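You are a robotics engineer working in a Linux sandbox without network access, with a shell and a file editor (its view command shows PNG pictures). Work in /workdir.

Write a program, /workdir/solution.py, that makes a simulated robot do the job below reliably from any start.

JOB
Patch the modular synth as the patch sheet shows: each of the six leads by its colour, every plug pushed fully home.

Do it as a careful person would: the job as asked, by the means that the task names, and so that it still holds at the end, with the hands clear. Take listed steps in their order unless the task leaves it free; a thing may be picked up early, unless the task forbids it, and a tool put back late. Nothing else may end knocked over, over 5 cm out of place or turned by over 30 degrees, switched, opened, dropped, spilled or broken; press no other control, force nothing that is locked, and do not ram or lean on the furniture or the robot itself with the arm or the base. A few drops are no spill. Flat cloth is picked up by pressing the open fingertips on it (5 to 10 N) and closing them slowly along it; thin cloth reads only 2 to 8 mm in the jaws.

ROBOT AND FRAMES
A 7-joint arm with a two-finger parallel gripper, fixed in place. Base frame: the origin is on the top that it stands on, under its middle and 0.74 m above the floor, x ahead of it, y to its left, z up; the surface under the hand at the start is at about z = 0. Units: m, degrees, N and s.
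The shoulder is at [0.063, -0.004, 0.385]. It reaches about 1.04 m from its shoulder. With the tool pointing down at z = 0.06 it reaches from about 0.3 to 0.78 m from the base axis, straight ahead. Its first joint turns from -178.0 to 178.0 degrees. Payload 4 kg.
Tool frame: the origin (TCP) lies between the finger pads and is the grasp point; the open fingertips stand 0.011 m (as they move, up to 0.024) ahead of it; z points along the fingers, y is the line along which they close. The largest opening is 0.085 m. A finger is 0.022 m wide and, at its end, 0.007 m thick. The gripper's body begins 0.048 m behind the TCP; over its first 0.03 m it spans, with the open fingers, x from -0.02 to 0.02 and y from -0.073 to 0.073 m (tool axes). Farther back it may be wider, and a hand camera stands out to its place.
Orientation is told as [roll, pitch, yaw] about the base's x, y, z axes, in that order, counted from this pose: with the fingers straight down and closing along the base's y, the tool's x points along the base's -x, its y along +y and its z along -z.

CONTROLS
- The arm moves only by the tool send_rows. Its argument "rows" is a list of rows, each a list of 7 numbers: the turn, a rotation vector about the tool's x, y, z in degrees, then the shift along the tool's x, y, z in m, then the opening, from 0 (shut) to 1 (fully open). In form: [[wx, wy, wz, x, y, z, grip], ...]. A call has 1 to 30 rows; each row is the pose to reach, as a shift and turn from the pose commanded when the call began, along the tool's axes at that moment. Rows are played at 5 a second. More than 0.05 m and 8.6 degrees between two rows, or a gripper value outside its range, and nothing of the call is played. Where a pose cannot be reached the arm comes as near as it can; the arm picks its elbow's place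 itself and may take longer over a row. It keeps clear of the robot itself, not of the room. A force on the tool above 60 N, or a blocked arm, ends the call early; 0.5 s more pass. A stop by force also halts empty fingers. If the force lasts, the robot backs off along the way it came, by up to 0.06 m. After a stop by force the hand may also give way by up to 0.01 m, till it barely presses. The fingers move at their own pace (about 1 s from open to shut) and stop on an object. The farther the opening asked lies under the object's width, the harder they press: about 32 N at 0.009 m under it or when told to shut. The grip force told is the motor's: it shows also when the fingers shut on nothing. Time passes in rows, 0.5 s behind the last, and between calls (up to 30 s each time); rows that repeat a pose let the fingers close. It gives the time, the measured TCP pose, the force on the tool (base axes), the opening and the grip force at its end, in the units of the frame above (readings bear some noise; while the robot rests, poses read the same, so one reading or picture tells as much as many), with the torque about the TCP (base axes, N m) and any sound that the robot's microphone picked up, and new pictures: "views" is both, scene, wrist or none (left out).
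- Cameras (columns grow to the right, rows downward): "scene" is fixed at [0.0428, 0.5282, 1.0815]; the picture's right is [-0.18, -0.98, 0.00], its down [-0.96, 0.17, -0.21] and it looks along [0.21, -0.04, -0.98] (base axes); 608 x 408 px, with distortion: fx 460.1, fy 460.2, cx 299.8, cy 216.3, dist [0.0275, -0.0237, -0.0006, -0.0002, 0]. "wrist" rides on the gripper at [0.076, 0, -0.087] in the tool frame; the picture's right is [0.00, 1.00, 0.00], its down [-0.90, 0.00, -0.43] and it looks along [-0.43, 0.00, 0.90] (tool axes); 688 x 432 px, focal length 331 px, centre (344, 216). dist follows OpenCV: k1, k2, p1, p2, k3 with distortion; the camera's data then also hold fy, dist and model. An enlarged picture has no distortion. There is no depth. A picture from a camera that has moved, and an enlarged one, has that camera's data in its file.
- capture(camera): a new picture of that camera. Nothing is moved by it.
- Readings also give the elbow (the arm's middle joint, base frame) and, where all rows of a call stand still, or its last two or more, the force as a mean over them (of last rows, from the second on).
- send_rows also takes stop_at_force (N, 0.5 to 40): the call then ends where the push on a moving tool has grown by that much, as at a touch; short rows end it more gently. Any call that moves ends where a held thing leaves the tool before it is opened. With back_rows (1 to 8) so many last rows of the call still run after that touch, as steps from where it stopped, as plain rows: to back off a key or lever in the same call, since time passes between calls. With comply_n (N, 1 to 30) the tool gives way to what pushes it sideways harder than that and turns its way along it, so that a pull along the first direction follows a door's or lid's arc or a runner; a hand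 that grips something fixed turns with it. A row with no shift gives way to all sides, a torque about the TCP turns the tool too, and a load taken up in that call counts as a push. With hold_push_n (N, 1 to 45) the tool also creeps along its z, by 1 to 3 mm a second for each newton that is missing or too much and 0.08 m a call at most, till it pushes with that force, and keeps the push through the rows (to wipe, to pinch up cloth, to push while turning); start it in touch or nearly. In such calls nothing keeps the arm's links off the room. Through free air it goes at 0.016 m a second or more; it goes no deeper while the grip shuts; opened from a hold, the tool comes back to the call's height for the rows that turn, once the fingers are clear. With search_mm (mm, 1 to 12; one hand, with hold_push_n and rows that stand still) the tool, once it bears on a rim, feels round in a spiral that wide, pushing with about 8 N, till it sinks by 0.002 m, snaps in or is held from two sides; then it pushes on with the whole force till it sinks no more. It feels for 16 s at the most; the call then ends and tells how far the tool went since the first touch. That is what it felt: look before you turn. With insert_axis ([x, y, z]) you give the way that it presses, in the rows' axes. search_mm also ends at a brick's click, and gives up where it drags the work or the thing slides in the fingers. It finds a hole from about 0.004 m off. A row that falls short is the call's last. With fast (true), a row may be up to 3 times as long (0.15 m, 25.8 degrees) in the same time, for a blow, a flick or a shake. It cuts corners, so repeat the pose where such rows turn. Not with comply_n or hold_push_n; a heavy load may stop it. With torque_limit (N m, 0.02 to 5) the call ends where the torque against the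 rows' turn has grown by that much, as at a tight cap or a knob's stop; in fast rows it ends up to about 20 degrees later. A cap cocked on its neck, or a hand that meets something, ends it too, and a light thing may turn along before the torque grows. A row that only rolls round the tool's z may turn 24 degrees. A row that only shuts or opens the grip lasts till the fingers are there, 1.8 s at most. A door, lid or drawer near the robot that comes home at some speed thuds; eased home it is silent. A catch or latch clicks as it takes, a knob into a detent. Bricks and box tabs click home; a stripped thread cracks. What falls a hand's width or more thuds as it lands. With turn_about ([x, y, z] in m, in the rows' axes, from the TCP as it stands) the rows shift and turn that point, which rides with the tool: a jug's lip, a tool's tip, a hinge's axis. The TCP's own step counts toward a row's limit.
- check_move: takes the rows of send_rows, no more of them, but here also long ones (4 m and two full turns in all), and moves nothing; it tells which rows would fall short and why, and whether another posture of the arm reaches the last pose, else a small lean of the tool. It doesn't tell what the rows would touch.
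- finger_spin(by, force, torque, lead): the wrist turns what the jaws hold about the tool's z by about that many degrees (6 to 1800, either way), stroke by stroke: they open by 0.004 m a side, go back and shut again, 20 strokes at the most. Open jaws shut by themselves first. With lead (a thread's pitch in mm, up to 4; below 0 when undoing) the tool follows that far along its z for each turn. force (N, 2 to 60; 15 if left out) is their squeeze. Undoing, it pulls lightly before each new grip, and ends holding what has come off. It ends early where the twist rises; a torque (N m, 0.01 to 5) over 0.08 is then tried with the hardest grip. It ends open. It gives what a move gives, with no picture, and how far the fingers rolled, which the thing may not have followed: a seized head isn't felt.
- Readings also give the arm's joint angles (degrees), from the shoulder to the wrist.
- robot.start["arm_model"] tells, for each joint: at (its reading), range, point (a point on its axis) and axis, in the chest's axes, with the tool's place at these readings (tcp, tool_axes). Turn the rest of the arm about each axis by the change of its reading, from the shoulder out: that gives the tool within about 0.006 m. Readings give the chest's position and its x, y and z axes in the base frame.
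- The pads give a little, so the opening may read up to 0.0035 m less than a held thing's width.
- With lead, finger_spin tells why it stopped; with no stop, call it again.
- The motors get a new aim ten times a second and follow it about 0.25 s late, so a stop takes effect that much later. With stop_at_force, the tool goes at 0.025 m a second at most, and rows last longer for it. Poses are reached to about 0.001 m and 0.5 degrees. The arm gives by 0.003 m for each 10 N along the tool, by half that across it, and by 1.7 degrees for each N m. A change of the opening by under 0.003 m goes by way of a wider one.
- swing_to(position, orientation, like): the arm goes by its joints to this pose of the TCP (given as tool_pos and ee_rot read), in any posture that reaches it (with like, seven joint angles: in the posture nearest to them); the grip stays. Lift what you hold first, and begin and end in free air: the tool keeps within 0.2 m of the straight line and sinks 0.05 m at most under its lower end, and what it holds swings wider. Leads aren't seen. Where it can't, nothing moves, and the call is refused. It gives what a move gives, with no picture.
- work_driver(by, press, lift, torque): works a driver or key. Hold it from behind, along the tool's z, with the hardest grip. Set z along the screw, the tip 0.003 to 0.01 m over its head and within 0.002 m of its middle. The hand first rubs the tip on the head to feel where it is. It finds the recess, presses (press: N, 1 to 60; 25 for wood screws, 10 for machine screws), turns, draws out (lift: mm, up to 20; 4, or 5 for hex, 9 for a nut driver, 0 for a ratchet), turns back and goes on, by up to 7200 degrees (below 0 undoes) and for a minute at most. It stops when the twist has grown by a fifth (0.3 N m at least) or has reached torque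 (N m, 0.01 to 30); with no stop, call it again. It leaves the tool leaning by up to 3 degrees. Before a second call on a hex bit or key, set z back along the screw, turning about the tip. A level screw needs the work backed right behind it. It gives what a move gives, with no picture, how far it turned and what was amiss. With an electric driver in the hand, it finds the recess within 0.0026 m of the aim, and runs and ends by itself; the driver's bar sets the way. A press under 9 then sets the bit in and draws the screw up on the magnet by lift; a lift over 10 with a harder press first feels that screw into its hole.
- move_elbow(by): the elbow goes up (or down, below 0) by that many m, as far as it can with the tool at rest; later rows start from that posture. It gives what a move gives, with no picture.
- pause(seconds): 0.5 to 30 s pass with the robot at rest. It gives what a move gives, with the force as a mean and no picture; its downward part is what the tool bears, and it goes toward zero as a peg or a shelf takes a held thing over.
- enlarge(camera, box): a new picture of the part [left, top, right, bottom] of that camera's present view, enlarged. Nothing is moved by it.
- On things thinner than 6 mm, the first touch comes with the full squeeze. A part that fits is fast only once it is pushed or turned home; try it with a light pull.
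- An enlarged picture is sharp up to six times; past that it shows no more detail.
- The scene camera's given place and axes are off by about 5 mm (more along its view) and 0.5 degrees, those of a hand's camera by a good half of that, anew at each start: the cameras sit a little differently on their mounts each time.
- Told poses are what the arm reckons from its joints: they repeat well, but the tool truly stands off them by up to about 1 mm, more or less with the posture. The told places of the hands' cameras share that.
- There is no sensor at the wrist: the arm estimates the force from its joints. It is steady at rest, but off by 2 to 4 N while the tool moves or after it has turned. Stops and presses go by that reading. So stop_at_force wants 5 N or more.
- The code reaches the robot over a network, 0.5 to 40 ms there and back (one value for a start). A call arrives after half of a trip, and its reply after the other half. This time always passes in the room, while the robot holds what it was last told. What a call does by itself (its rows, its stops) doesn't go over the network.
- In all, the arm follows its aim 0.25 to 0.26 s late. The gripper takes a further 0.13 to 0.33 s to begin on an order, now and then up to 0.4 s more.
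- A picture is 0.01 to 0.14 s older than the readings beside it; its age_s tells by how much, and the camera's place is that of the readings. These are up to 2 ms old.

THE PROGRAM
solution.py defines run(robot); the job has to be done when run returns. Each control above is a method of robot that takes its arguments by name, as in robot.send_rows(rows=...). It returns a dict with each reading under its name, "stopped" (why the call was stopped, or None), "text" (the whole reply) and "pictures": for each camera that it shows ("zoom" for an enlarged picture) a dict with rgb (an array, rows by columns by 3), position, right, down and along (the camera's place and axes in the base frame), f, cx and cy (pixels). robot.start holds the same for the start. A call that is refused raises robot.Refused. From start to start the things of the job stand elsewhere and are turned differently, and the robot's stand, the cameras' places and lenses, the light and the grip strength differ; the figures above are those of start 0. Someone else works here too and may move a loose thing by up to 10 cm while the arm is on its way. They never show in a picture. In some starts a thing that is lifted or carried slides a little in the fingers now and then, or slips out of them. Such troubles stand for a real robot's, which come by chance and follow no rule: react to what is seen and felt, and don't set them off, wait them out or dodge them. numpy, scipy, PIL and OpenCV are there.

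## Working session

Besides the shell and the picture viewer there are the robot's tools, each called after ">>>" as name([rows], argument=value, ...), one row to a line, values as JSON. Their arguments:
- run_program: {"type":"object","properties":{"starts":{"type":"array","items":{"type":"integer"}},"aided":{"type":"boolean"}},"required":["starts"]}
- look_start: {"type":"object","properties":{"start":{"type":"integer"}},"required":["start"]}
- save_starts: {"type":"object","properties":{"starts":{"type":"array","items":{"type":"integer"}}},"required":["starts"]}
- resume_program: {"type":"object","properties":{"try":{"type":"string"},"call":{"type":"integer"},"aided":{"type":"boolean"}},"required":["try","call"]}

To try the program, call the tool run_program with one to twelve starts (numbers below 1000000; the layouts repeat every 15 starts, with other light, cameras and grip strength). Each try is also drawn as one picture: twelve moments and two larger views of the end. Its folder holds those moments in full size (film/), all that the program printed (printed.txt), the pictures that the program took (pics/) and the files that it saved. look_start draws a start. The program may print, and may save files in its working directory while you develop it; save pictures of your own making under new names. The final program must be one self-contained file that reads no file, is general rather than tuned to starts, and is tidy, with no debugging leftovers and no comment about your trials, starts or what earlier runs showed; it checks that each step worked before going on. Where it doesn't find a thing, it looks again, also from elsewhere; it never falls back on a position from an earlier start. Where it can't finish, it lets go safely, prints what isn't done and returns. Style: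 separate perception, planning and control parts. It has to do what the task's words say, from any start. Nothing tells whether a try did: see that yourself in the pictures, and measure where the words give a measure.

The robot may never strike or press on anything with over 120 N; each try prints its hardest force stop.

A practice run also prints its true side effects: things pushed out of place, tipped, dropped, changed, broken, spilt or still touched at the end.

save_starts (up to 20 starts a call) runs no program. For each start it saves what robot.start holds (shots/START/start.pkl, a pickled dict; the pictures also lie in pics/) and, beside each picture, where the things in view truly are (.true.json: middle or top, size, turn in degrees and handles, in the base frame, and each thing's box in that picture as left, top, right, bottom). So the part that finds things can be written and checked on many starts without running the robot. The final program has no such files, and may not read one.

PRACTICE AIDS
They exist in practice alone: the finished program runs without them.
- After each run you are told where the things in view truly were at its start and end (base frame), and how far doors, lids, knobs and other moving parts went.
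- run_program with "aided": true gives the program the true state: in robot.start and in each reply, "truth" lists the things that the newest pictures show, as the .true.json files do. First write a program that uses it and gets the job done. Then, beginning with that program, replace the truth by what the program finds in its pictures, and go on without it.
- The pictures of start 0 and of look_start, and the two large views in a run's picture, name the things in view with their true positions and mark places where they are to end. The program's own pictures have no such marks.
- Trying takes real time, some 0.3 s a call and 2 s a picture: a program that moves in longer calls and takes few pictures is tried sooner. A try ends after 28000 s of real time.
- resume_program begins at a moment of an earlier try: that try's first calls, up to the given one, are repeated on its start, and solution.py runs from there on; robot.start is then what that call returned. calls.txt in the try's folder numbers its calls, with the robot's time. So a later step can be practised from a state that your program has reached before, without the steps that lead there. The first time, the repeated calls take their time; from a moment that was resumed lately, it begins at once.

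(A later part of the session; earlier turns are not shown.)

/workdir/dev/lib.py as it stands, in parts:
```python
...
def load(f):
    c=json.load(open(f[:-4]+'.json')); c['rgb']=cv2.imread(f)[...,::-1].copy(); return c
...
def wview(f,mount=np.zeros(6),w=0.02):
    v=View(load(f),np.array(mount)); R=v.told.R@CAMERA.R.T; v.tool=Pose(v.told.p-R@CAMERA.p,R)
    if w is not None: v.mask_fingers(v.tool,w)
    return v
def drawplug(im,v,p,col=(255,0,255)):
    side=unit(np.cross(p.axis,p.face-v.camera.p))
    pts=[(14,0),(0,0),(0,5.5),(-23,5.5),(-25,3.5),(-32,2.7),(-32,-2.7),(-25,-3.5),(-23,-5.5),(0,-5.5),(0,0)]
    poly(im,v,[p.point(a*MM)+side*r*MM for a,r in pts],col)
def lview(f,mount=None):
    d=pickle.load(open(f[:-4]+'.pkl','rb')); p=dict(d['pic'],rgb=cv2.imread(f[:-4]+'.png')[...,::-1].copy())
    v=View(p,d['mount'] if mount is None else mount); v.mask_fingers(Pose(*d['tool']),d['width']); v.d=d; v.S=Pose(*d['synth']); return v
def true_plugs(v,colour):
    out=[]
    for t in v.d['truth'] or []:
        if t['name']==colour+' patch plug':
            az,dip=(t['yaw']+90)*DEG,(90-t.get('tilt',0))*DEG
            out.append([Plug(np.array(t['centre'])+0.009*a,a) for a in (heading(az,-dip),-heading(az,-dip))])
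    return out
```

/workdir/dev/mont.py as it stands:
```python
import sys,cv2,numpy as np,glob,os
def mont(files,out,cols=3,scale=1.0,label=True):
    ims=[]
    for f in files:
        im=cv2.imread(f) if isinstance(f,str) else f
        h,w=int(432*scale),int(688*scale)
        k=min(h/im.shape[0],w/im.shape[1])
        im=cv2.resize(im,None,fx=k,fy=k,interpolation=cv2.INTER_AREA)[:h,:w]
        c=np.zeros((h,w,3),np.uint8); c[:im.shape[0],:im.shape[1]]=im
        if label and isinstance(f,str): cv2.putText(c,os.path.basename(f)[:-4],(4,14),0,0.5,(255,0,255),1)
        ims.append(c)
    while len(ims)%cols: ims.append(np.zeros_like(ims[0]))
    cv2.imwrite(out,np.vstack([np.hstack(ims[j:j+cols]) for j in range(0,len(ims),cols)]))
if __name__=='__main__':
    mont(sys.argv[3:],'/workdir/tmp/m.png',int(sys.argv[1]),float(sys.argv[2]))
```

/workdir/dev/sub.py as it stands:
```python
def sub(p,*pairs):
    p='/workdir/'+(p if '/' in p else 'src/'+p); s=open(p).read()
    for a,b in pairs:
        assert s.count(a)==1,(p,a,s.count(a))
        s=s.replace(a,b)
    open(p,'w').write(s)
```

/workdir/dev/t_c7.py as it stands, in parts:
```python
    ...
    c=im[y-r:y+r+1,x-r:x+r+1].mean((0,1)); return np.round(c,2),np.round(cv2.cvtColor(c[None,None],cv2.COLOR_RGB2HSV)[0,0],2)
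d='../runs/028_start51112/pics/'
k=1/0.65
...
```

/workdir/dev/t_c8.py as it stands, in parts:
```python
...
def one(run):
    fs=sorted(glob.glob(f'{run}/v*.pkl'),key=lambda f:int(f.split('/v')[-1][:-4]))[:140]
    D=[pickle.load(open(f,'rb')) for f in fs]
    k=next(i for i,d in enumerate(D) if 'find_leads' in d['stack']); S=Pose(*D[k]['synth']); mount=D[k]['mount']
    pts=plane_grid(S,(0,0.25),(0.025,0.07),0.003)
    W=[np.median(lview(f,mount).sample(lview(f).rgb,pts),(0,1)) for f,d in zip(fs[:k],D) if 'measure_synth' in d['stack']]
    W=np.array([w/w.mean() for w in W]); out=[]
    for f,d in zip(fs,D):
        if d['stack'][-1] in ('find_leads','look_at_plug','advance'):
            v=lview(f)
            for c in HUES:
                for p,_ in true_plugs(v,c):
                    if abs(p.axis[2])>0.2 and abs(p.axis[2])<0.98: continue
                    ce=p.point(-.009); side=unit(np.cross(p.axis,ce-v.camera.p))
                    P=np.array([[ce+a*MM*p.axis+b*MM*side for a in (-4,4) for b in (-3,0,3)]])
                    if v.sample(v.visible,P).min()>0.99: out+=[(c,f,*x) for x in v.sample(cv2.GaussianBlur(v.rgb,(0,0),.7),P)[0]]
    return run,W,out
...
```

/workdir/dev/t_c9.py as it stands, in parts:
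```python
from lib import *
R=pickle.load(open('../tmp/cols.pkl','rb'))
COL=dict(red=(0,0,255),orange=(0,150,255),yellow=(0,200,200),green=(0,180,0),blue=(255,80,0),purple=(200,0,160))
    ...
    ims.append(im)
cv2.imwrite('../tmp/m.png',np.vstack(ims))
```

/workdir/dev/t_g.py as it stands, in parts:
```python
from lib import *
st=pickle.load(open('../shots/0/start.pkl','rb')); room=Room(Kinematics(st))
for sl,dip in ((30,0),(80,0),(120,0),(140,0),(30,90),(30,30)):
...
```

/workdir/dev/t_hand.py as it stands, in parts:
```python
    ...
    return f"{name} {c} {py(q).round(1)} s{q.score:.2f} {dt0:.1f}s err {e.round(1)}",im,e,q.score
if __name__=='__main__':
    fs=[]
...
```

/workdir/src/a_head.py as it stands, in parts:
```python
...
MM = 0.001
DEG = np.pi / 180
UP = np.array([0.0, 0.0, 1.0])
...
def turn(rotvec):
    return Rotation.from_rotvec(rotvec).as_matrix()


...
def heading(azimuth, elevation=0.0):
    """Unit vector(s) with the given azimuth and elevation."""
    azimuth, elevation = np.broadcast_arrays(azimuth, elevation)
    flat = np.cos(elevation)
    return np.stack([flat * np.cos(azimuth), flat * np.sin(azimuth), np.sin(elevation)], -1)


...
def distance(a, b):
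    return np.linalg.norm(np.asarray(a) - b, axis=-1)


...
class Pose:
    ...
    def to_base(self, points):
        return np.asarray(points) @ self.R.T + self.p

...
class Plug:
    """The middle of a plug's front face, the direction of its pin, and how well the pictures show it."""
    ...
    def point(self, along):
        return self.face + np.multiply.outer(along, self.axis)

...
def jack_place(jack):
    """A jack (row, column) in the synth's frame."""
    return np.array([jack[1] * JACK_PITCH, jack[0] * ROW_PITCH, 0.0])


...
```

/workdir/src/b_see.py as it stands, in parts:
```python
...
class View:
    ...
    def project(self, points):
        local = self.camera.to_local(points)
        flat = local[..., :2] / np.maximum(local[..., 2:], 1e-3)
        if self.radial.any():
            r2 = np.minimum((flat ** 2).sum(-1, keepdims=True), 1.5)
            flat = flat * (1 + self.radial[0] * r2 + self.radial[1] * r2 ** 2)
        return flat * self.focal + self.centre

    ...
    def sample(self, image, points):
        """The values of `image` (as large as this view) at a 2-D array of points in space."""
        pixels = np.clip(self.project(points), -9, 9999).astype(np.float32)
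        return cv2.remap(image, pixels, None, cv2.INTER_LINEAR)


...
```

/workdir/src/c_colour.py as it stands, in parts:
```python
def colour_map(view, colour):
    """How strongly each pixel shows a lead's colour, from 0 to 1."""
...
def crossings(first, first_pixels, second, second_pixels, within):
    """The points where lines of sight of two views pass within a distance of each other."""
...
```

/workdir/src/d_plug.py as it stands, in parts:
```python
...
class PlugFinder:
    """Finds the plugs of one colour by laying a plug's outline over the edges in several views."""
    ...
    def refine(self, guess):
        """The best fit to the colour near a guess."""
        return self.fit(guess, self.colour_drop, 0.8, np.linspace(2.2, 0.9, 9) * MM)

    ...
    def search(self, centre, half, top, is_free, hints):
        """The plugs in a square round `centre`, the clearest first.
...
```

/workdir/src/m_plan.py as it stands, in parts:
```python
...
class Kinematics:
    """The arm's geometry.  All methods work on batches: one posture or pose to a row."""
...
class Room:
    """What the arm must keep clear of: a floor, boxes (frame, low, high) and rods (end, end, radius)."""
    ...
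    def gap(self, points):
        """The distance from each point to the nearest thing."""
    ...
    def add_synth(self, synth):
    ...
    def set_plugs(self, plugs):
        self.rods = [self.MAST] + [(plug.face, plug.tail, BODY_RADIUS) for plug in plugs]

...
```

View /workdir/tmp/m.png

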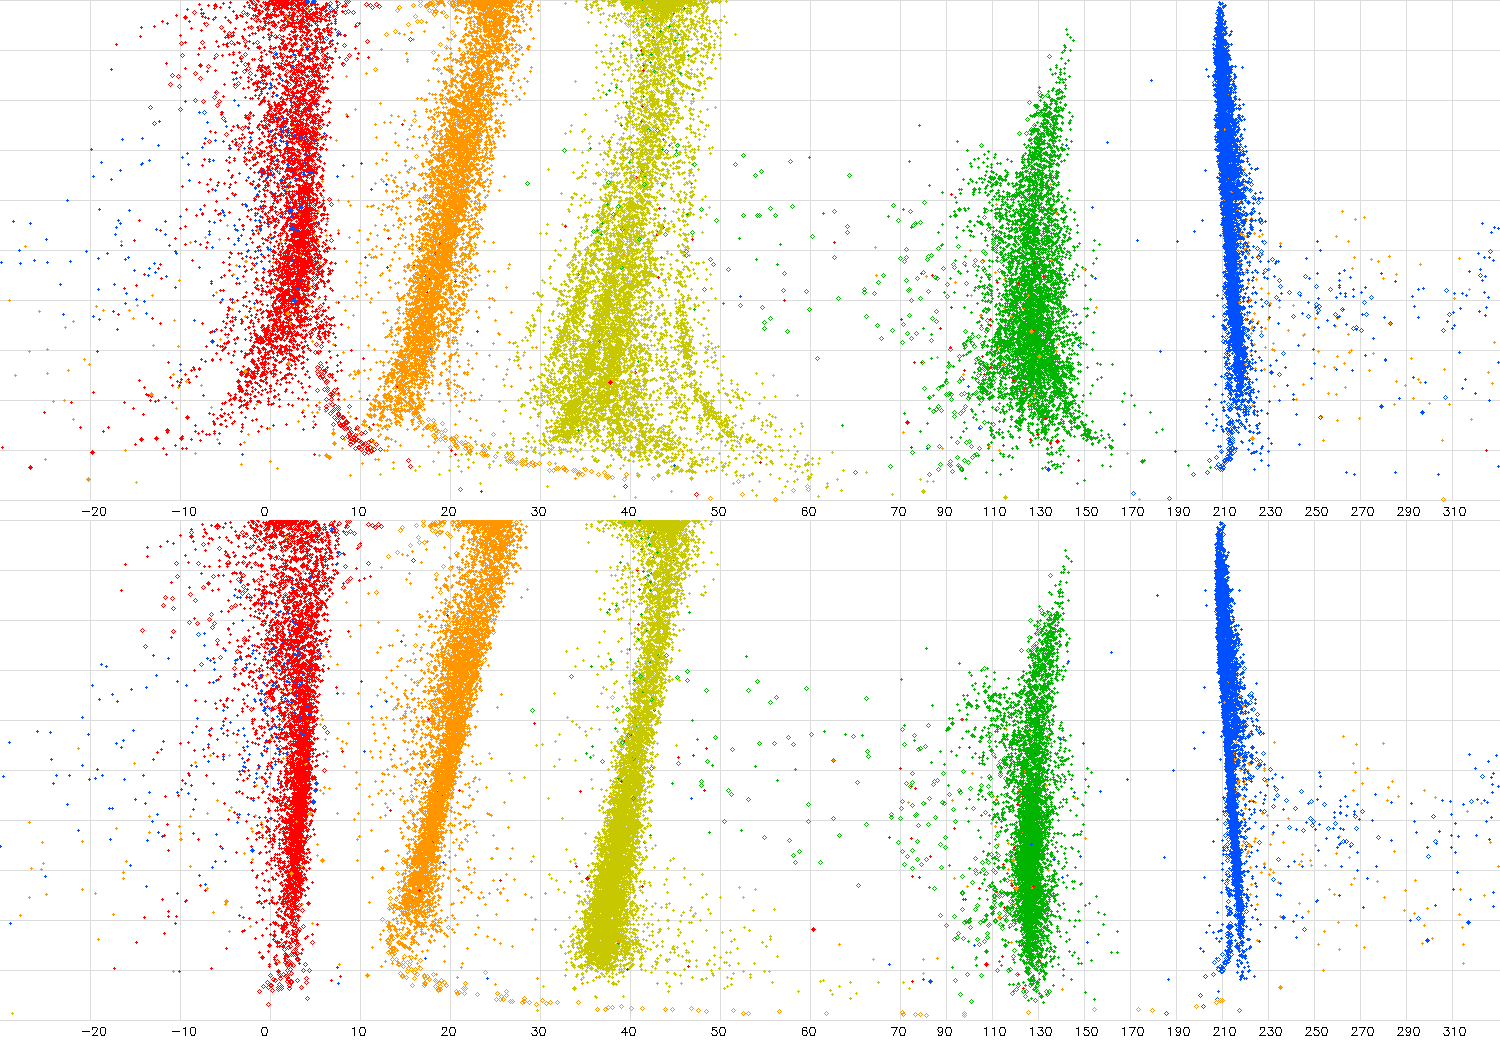

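```bash
cd /workdir/dev && cat > bench.py <<'E'
"""bench.py NAME [variant.py] : offline plug search"""
from lib import *
from multiprocessing import Pool
import re
cv2.setNumThreads(1)
WB=False
if len(sys.argv)>2: exec(open(sys.argv[2]).read())
KIN=Kinematics(pickle.load(open('../shots/0/start.pkl','rb')))
WH={r:np.median(W,0).astype(np.float32) for r,W,o in pickle.load(open('../tmp/cols.pkl','rb'))}
def groups(run):
    fs=sorted(glob.glob(f'{run}/v*.pkl'),key=lambda f:int(f.split('/v')[-1][:-4]))[:170]
    K=[pickle.load(open(f,'rb'))['stack'][-1] for f in fs]; G=[]; i=0
    while i<len(fs)-1:
        if K[i]==K[i+1] and K[i] in('look_at_plug','advance','find_leads'): G.append((run,K[i],fs[i:i+2])); i+=1
        i+=1
    return G
def views(g):
    run,kind,fs=g[:3]
    if '028_' in run:
        ref=lview(sorted(glob.glob(run.replace('028_','032_')+'/v*.pkl'))[12]); vs=[wview(f,ref.d['mount'],0.03) for f in fs]
        for v in vs: v.S=ref.S; v.d=dict(ref.d,colour='orange',seated={(1,8)},truth=[dict(name='orange patch plug',centre=[0.308,0.289,0.061],yaw=165,tilt=90)])
        run=run.replace('028_','032_')
    else: vs=[lview(f) for f in fs]
    if WB:
        for v in vs: v.rgb=v.rgb/WH[run]; v.white=WH[run]
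    return vs
def one(g):
    run,kind,fs,other=g; vs=views(g); v=vs[0]; S=v.S; out=[]
    room=Room(KIN); room.add_synth(S); room.floor=0; room.set_plugs([Plug(S.to_base(jack_place(j)),-UP) for j in v.d['seated']])
    for c in (['orange','yellow'] if kind=='find_leads' else [v.d['colour']]):
        T=[p for u in vs for p in true_plugs(u,c) if room.gap(p[0].point(-.009)[None])[0]>0]
        X=crossings(vs[0],np.array([[344,216.]]),vs[1],np.array([[344,216.]]),1)
        centre=X[0] if len(X) else S.p
        half,top,hints=0.13,0.11,[]
        if kind=='find_leads': centre,half,top=S.to_base([-.2,.17,-.042]),0.2,0.024
        T=sorted(T,key=lambda p:distance(p[0].face[:2],centre[:2]))
        if kind=='look_at_plug':
            if not T: continue
            half=0.04; centre=T[0][0].middle; hints=[Plug(p.face+[.002,-.001,.002],turn([0,0.05,0.12])@p.axis) for p in T[0]]
        vis=[p for p in T if np.abs(p[0].middle-centre)[:2].max()<half-0.01 and all(u.sample(u.visible,p[0].point(np.array([[0,-.018]]))).min()>.9 for u in vs)]
        if other:
            c={'orange':'red','red':'orange','yellow':'orange','blue':'yellow','green':'orange','purple':'blue'}[c]; vis=[]; T=[p for u in vs for p in true_plugs(u,c)]
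        P=PlugFinder(vs,c).search(centre,half,top,lambda p:room.gap(p)>0,hints)
        A=[p for pair in T for p in pair]; best=None; false=0; fp=None
        for p in P:
            t=min(A,key=lambda t:distance(t.face,p.face)+distance(t.tail,p.tail)) if A else None
            if t and distance(t.point(-.009),p.point(-.009))<9*MM and t.axis@p.axis>0.85:
                if best is None: best=(p.score,distance(t.point(-.009),p.point(-.009))/MM,np.degrees(np.arccos(min(1,t.axis@p.axis))))
            elif p.score>false: false=p.score; fp=(p.face,p.axis)
        if c!='purple': out.append(dict(f=fs[0][8:-4],g=g,kind=kind,c=c,vis=bool(vis),best=best,false=false,fp=fp,P=[(p.face,p.axis,p.score) for p in P]))
    return out
if __name__=='__main__':
    if not os.path.exists('../tmp/groups.pkl'):
        G=[]
        for r in WH:
            if '024_start305' in r: continue
            g=groups(r); hard=any(k in r for k in('51144','51112','403','1043'))
            G+=[(*x,0) for x in (g if hard else g[len(G)%9::9])]+[(*x,1) for x in g[1+len(G)%7::(5 if hard else 40)]]
        d='../runs/028_start51112'
        G+=[(d,'advance',[f'{d}/pics/{n}_zoom.png' for n in ns],0) for ns in((109,113),(116,119))]
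        pickle.dump(G,open('../tmp/groups.pkl','wb'))
    G=pickle.load(open('../tmp/groups.pkl','rb'))
    if os.environ.get('ONLY'): G=[g for g in G if re.search(os.environ['ONLY'],g[0])]
    R=[x for r in Pool(2).map(one,G,4) for x in r]; pickle.dump(R,open(f'../tmp/bench_{sys.argv[1]}.pkl','wb'))
    for kind in ('find_leads','advance','look_at_plug'):
        V=[r for r in R if r['kind']==kind and r['vis']]; B=np.array([r['best'] for r in V if r['best']]); Fs=np.array([r['false'] for r in R if r['kind']==kind])
        print(kind,len(V),'missed',len(V)-len(B),'score pct',np.percentile(B[:,0],[0,3,10,50]).round(2),'err',np.percentile(B[:,1],[50,90,100]).round(1),'ang',np.percentile(B[:,2],[50,90,100]).round(1),'false',np.percentile(Fs,[50,90,97,100]).round(2),'n>.22',(Fs>.22).sum())
    for r in R:
        if r['false']>.22 or (r['vis'] and (not r['best'] or r['best'][0]<max(.25,r['false']))): print(' ',r['f'],r['kind'][:4],r['c'],'other' if r['g'][3] else '','true',r['best'] and '%.2f %.1fmm %.0fdeg'%r['best'],'false %.2f'%r['false'])
E
export OMP_NUM_THREADS=1 OPENBLAS_NUM_THREADS=1; time python bench.py base
```

```text
find_leads 19 missed 2 score pct [0.29 0.3  0.32 0.41] err [2.1 3.  3.3] ang [ 1.8  8.  11.1] false [0.   0.19 0.26 0.29] n>.22 2
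advance 80 missed 34 score pct [0.16 0.18 0.23 0.36] err [1.9 5.2 7.9] ang [ 3.4 13.2 28.8] false [0.12 0.39 0.47 0.53] n>.22 33
look_at_plug 115 missed 24 score pct [0.14 0.19 0.36 0.47] err [1.6 2.9 7.9] ang [ 1.2  7.  14.4] false [0.   0.46 0.52 0.56] n>.22 24
  016_start1/v162 look blue  true None false 0.48
  016_start1/v292 look red  true None false 0.45
  017_start12/v285 adva red  true None false 0.39
  017_start3/v177 adva blue  true None false 0.53
  017_start5/v275 look green  true None false 0.56
  017_start9/v170 look blue  true 0.20 1.9mm 4deg false 0.00
  018_start109/v281 adva green  true None false 0.49
  018_start117/v335 adva green  true None false 0.37
  018_start118/v384 adva yellow  true None false 0.38
  018_start119/v312 look green  true None false 0.45
  019_start1204/v239 look red  true None false 0.53
  019_start208/v288 look green  true None false 0.53
  019_start2315/v054 adva orange  true None false 0.00
  019_start2315/v341 adva red  true None false 0.34
  019_start3426/v250 adva red  true None false 0.38
  019_start5648/v224 adva red  true None false 0.33
  023_start213/v322 look red  true None false 0.44
  023_start2315/v309 look green  true None false 0.56
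  024_start300/v205 adva blue  true None false 0.44
  024_start300/v357 look green  true None false 0.48
  024_start309/v453 look green  true None false 0.52
  024_start311/v298 adva red  true None false 0.36
  026_start9007/v345 adva yellow  true None false 0.50
  026_start9010/v229 adva red  true None false 0.44
  026_start9013/v283 adva green  true None false 0.39
  026_start9104/v325 look green  true None false 0.48
  026_start9116/v237 adva red  true None false 0.47
  027_start402/v470 look green  true None false 0.47
  027_start403/v064 adva orange  true None false 0.00
  027_start403/v070 adva orange  true 0.18 2.5mm 3deg false 0.00
  027_start403/v078 adva orange  true None false 0.10
  027_start403/v087 adva orange  true None false 0.16
  027_start403/v103 look orange  true 0.22 1.6mm 2deg false 0.00
  027_start403/v127 adva orange  true 0.24 2.6mm 13deg false 0.00
  027_start403/v364 adva blue  true None false 0.32
  027_start403/v371 look blue  true None false 0.33
  027_start403/v389 adva blue  true None false 0.33
  027_start403/v396 look blue  true None false 0.35
  027_start403/v472 adva red  true None false 0.39
  027_start403/v479 look red  true None false 0.46
  027_start403/v535 adva green  true None false 0.41
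  027_start403/v542 look green  true None false 0.46
  027_start406/v319 look red  true None false 0.49
  032_start1025/v299 look green  true None false 0.51
  032_start1043/v020 find orange  true None false 0.23
  032_start1043/v090 adva orange  true None false 0.00
  032_start1043/v096 adva orange  true None false 0.00
  032_start1043/v105 adva orange  true None false 0.22
  032_start1043/v288 adva red  true None false 0.43
  032_start1043/v295 look red  true None false 0.47
  032_start1043/v347 adva green  true None false 0.43
  032_start1043/v355 look green  true None false 0.48
  032_start1043/v125 look red other true None false 0.25
  032_start1050/v285 adva green  true None false 0.41
  032_start51112/v228 adva red  true None false 0.37
  032_start51112/v235 look red  true None false 0.46
  032_start51112/v286 adva green  true None false 0.48
  032_start51112/v295 look green  true None false 0.49
  032_start51144/v021 find orange  true None false 0.29
  032_start51144/v028 look orange  true None false 0.16
  032_start51144/v038 adva orange  true None false 0.26
  032_start51144/v045 look orange  true None false 0.19
  032_start51144/v055 adva orange  true 0.19 7.7mm 23deg false 0.22
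  032_start51144/v061 adva orange  true None false 0.26
  032_start51144/v068 look orange  true 0.14 7.6mm 8deg false 0.22
  032_start51144/v082 adva orange  true 0.24 6.1mm 29deg false 0.24
  032_start51144/v089 look orange  true 0.19 7.8mm 10deg false 0.21
  032_start51144/v099 adva orange  true 0.16 7.9mm 14deg false 0.24
  032_start51144/v105 adva orange  true None false 0.25
  032_start51144/v111 adva orange  true None false 0.22
  032_start51144/v306 look red  true 0.17 7.9mm 12deg false 0.00
  032_start51144/v317 adva red  true 0.23 5.7mm 28deg false 0.24
  032_start51144/v324 look red  true 0.17 6.6mm 14deg false 0.00
  032_start51144/v335 adva red  true 0.22 7.1mm 8deg false 0.21
  032_start51144/v341 adva red  true 0.23 4.7mm 16deg false 0.17
  032_start51144/v455 adva green  true None false 0.23
  028_start51112/pics/109_zoom adva orange  true None false 0.00
  028_start51112/pics/116_zoom adva orange  true None false 0.00
real	1m58.230s
user	3m49.116s
sys	0m2.511s
```

```bash
cd /workdir/dev && python - <<'E'
from sub import sub
sub('dev/bench.py',("WB=False\n","""WB=False
def true_plugs(v,colour):
    out=[]
    for t in v.d['truth'] or []:
        if t['name']==colour+' patch plug':
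            az,dip=(t['yaw']+90)*DEG,(90-t.get('tilt',0))*DEG
            out.append([Plug(np.array(t['centre'])+0.009*a,a) for k in ((0,2) if abs(dip)<.1 else range(4)) for s in ((-1,) if abs(dip)<.1 or dip>.8 else (-1,1)) for a in [heading(az+k*np.pi/2,s*dip)]])
    return out
"""),("for p in T[0]]\n","for p in T[0]]; F=PlugFinder(vs,c); hints=sorted(hints,key=lambda h:-F.refine(h).score)[:1]\n"))
E
cat > bshow.py <<'E'
import sys; A=sys.argv[1:]; sys.argv=sys.argv[:1]+['x']+[a for a in A if a.endswith('.py')]
from bench import *
R=pickle.load(open(f'../tmp/bench_{A[0]}.pkl','rb')); ims=[]
for key in A[1:]:
    for r in [r for r in R if key in r['f']+r['c']][:1]:
        for v in views(r['g']):
            im=np.ascontiguousarray((v.rgb[...,::-1].clip(0,1)*255).astype(np.uint8)); m=cv2.cvtColor((colour_map(v,r['c']).clip(0,1)*255).astype(np.uint8),cv2.COLOR_GRAY2BGR)
            for f,a,s in r['P'][:2]: drawplug(m,v,Plug(f,a))
            for p in true_plugs(v,r['c']): cv2.circle(im,tuple(v.project(p[0].middle).clip(-999,999).astype(int).tolist()),50,(0,255,0))
            cv2.putText(im,r['f']+r['c'],(5,25),0,.9,(255,0,255),2); ims+=[im,m]
mont(ims,'../tmp/m.png',4,0.66)
E
export OMP_NUM_THREADS=1 OPENBLAS_NUM_THREADS=1; python bshow.py base 51144/v028 51144/v306 403/v064 1043/v090 2315/v054 109_zoom
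```

```text
(no output)
```

View /workdir/tmp/m.png

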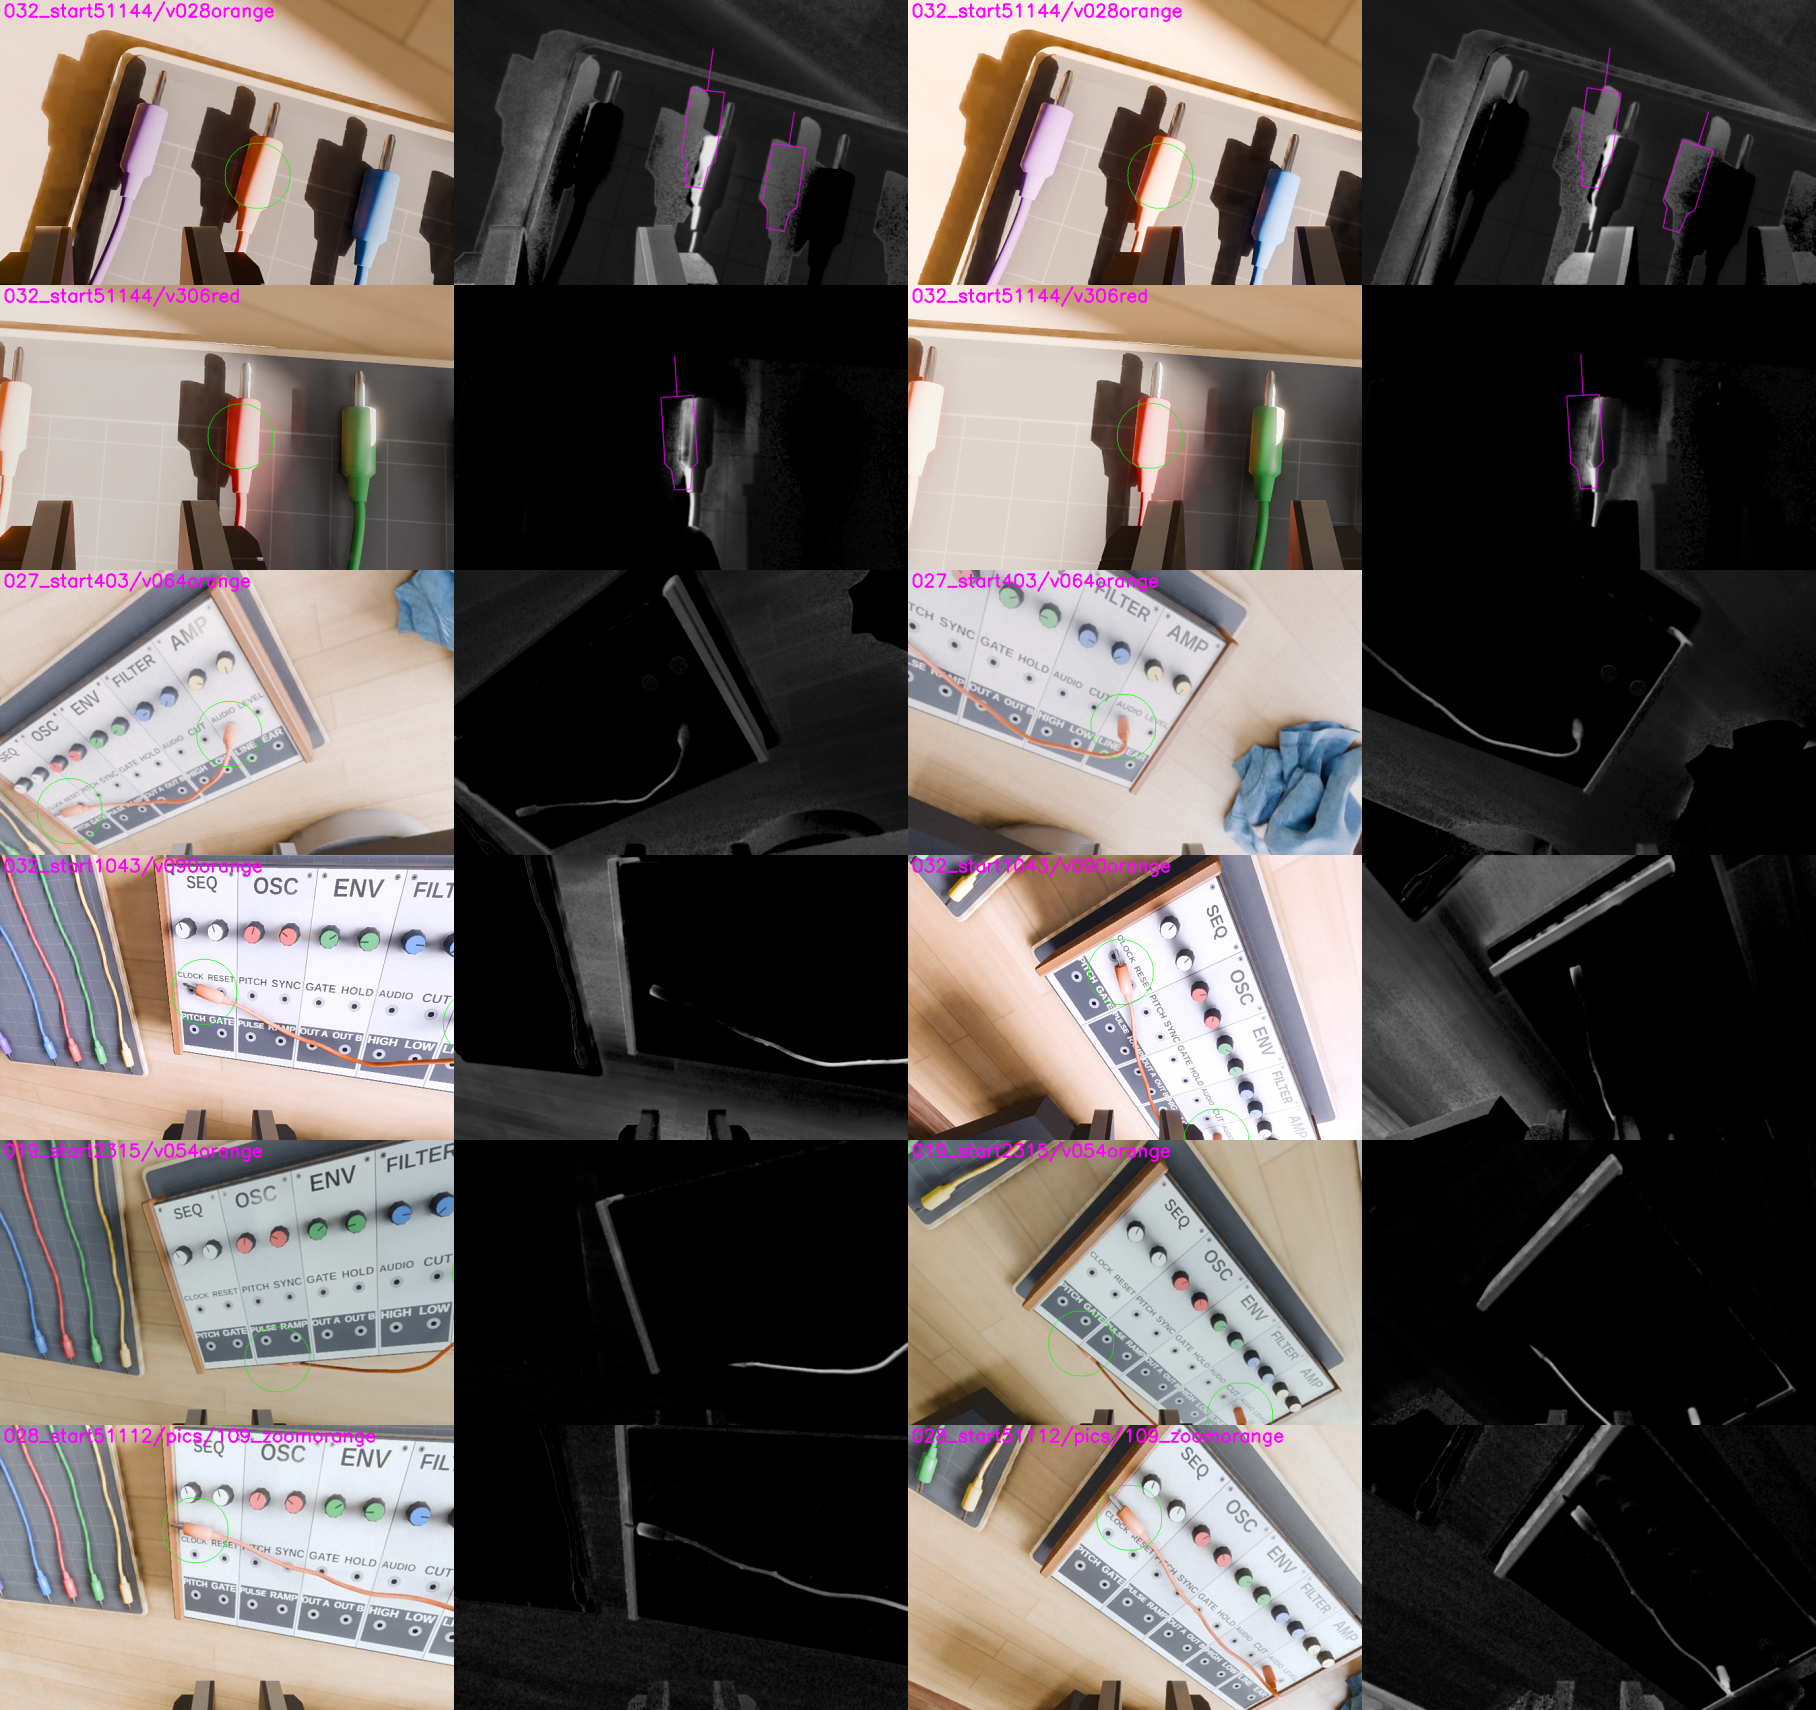

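```bash
cd /workdir; ls; ls src dev; wc -l src/*; cat src/c_colour.py
```

```text
__pycache__
dev
lg.sh
lg2.sh
mk.sh
pics
runs
shots
solution.py
src
start0
tmp
dev:
base.py
bench.py
brief.py
bshow.py
e1.py
e2.py
e3.py
e4.py
e5.py
e6.py
e7.py
e8.py
e9.py
full.py
geo.py
hand.set
herr.py
inject.py
kin.py
lay.pkl
lay.py
lib.py
lint.py
log.py
mont.py
sub.py
t_c7.py
t_c8.py
t_c9.py
t_col.py
t_f.py
t_find.py
t_g.py
t_gap.py
t_h3.py
t_h4.py
t_h5.py
t_hand.py
t_hand2.py
t_insp.py
t_light.py
t_map.py
t_moved.py
t_p.py
t_plan.py
t_pol.py
t_prof.py
t_q.py
t_sheet.py
t_syn.py
x_res.py
x_swing.py

src:
a_head.py
b_see.py
c_colour.py
d_plug.py
m_plan.py
n_path.py
o_transfer.py
r_ctl.py
t_job.py
  145 src/a_head.py
  191 src/b_see.py
  105 src/c_colour.py
  215 src/d_plug.py
  263 src/m_plan.py
   17 src/n_path.py
  324 src/o_transfer.py
  104 src/r_ctl.py
  388 src/t_job.py
 1752 total
def colour_map(view, colour):
    """How strongly each pixel shows a lead's colour, from 0 to 1."""
    rgb = cv2.GaussianBlur(view.rgb, (0, 0), 0.7)
    hue, saturation, value = cv2.split(cv2.cvtColor(rgb, cv2.COLOR_RGB2HSV))
    burnt = np.clip((rgb[..., 0] - 0.95) / 0.04, 0, 1) * (hue < 70)  # a clipped red channel raises warm hues
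    off = (hue * (1 - 0.17 * burnt) - HUES[colour] + 180) % 360 - 180
    others = (np.array([h for name, h in HUES.items() if name != colour]) - HUES[colour]) % 360
    leeway = np.where(off > 0, min(others.min(), 70), min(360 - others.max(), 70)) * 0.5
    return (saturation * value / (value + 0.06) * np.exp(-np.abs(off / leeway) ** 3)).astype(np.float32)


def has_colour(view, plug, colour):
    """Tells whether a plug's body shows the colour, rather than that of another lead."""
    body = plug.point(-np.linspace(0, BODY_LENGTH, 24))[None]
    strengths = {name: view.sample(colour_map(view, name), body).mean() for name in HUES}
    return strengths[colour] > 0.5 * max(strengths.values())


def colour_dots(view, colour):
    """The pixels at the middles of the compact patches of a colour."""
    strength = colour_map(view, colour) * view.visible
    strength = cv2.morphologyEx(strength, cv2.MORPH_OPEN, cv2.getStructuringElement(cv2.MORPH_ELLIPSE, (5, 5)))
    strength = cv2.morphologyEx(strength, cv2.MORPH_TOPHAT, np.ones((25, 25)))
    patches = (strength > 0.15) & (strength > 0.6 * cv2.dilate(strength, np.ones((15, 15))))
    _, _, stats, middles = cv2.connectedComponentsWithStats(patches.astype(np.uint8))
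    width, height, area = stats[1:, 2:].T
    return middles[1:][(area > 20) & (area < 600) & (area > 0.35 * np.maximum(width, height) ** 2)]


def crossings(first, first_pixels, second, second_pixels, within):
    """The points where lines of sight of two views pass within a distance of each other."""
    a, b = first.ray(first_pixels)[:, None], second.ray(second_pixels)[None]
    base = second.camera.p - first.camera.p
    cosine = (a * b).sum(-1)
    on_a = first.camera.p + a * ((a @ base - cosine * (b @ base)) / (1 - cosine ** 2))[..., None]
    on_b = second.camera.p + b * ((cosine * (a @ base) - b @ base) / (1 - cosine ** 2))[..., None]
    ahead = ((on_a - first.camera.p) * a).sum(-1) > 0.1
    return ((on_a + on_b) / 2)[ahead & (distance(on_a, on_b) < within)]


def dot_rows(dots):
    """Level rows that hold one dot of each colour; `dots` lists the points of each colour."""
    rows = {}
    for one, other in itertools.combinations(dots, 2):
        for a, b in itertools.product(one, other):
            if not 0.1 < distance(a, b) < 0.5 or abs(a[2] - b[2]) > 0.06 * distance(a, b):
                continue
            gaps = [segment_gap(points, a, b) for points in dots]
            if max(gap.min() for gap in gaps) < 6 * MM:
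                picks = tuple(int(np.argmin(gap)) for gap in gaps)
                rows[picks] = np.array([points[k] for points, k in zip(dots, picks)])
    return list(rows.values())


@dataclass
class Sheet:
    """The patch sheet: its frame (like the synth's), its jack pitch, and each colour's two jacks."""
    frame: Pose
    pitch: float
    patch: dict


def read_sheet(first, second):
    """Reads the patch sheet from two views, by the coloured dots on its two rows of jacks; else None."""
    dots = [crossings(first, colour_dots(first, c), second, colour_dots(second, c), 9 * MM) for c in HUES]
    dots = [points[(points[:, 2] > 0.03) & (points[:, 2] < 0.35)] for points in dots]
    if min(map(len, dots)) < 2:
        return None
    for lower, upper in itertools.permutations(dot_rows(dots), 2):
        if 0.02 < upper[:, 2].mean() - lower[:, 2].mean() < 0.09:
            sheet = sheet_from_rows(lower, upper, (first, second))
            if sheet:
                return sheet
    return None


def sheet_from_rows(lower, upper, views):
    """Lays the jack grid over two rows of dots; the outputs' dark band tells where its columns begin."""
    along = np.linalg.svd(np.vstack([lower - lower.mean(0), upper - upper.mean(0)]))[2][0]
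    rise = upper.mean(0) - lower.mean(0)
    rise -= along * (rise @ along)
    along = along * np.sign(np.cross(along, rise) @ (views[0].camera.p - lower[0]))
    axes = np.column_stack([along, unit(rise), np.cross(along, unit(rise))])
    places = (np.vstack([lower, upper]) - lower.mean(0)) @ along
    for span in range(len(HUES) - 1, COLUMNS):
        pitch = np.ptp(places) / span
        steps = (places - places.min()) / pitch
        if np.abs(steps - steps.round()).max() < 0.2:
            break
    else:
        return None
    best = (0.0, None, None)
    for first_column in range(COLUMNS - span):
        frame = Pose(lower.mean(0) + along * (places.min() - first_column * pitch), axes)
        probes = frame.to_base([[[column * pitch, v * pitch, 0] for column in range(COLUMNS)] for v in (-0.35, -0.85)])
        shades = [view.sample(view.rgb, probes).mean(-1) for view in views]
        contrast = np.max([1 - band / (paper + 0.01) for band, paper in shades], axis=0).min()
        best = max(best, (contrast, frame, first_column), key=lambda option: option[0])
    contrast, frame, first_column = best
    columns = (steps.round().astype(int) + (first_column or 0)).reshape(2, -1).tolist()
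    if contrast < 0.15 or min(len(set(row)) for row in columns) < len(HUES):
        return None
    return Sheet(frame, pitch, {c: ((OUTPUTS, out), (INPUTS, into)) for c, out, into in zip(HUES, *columns)})
```

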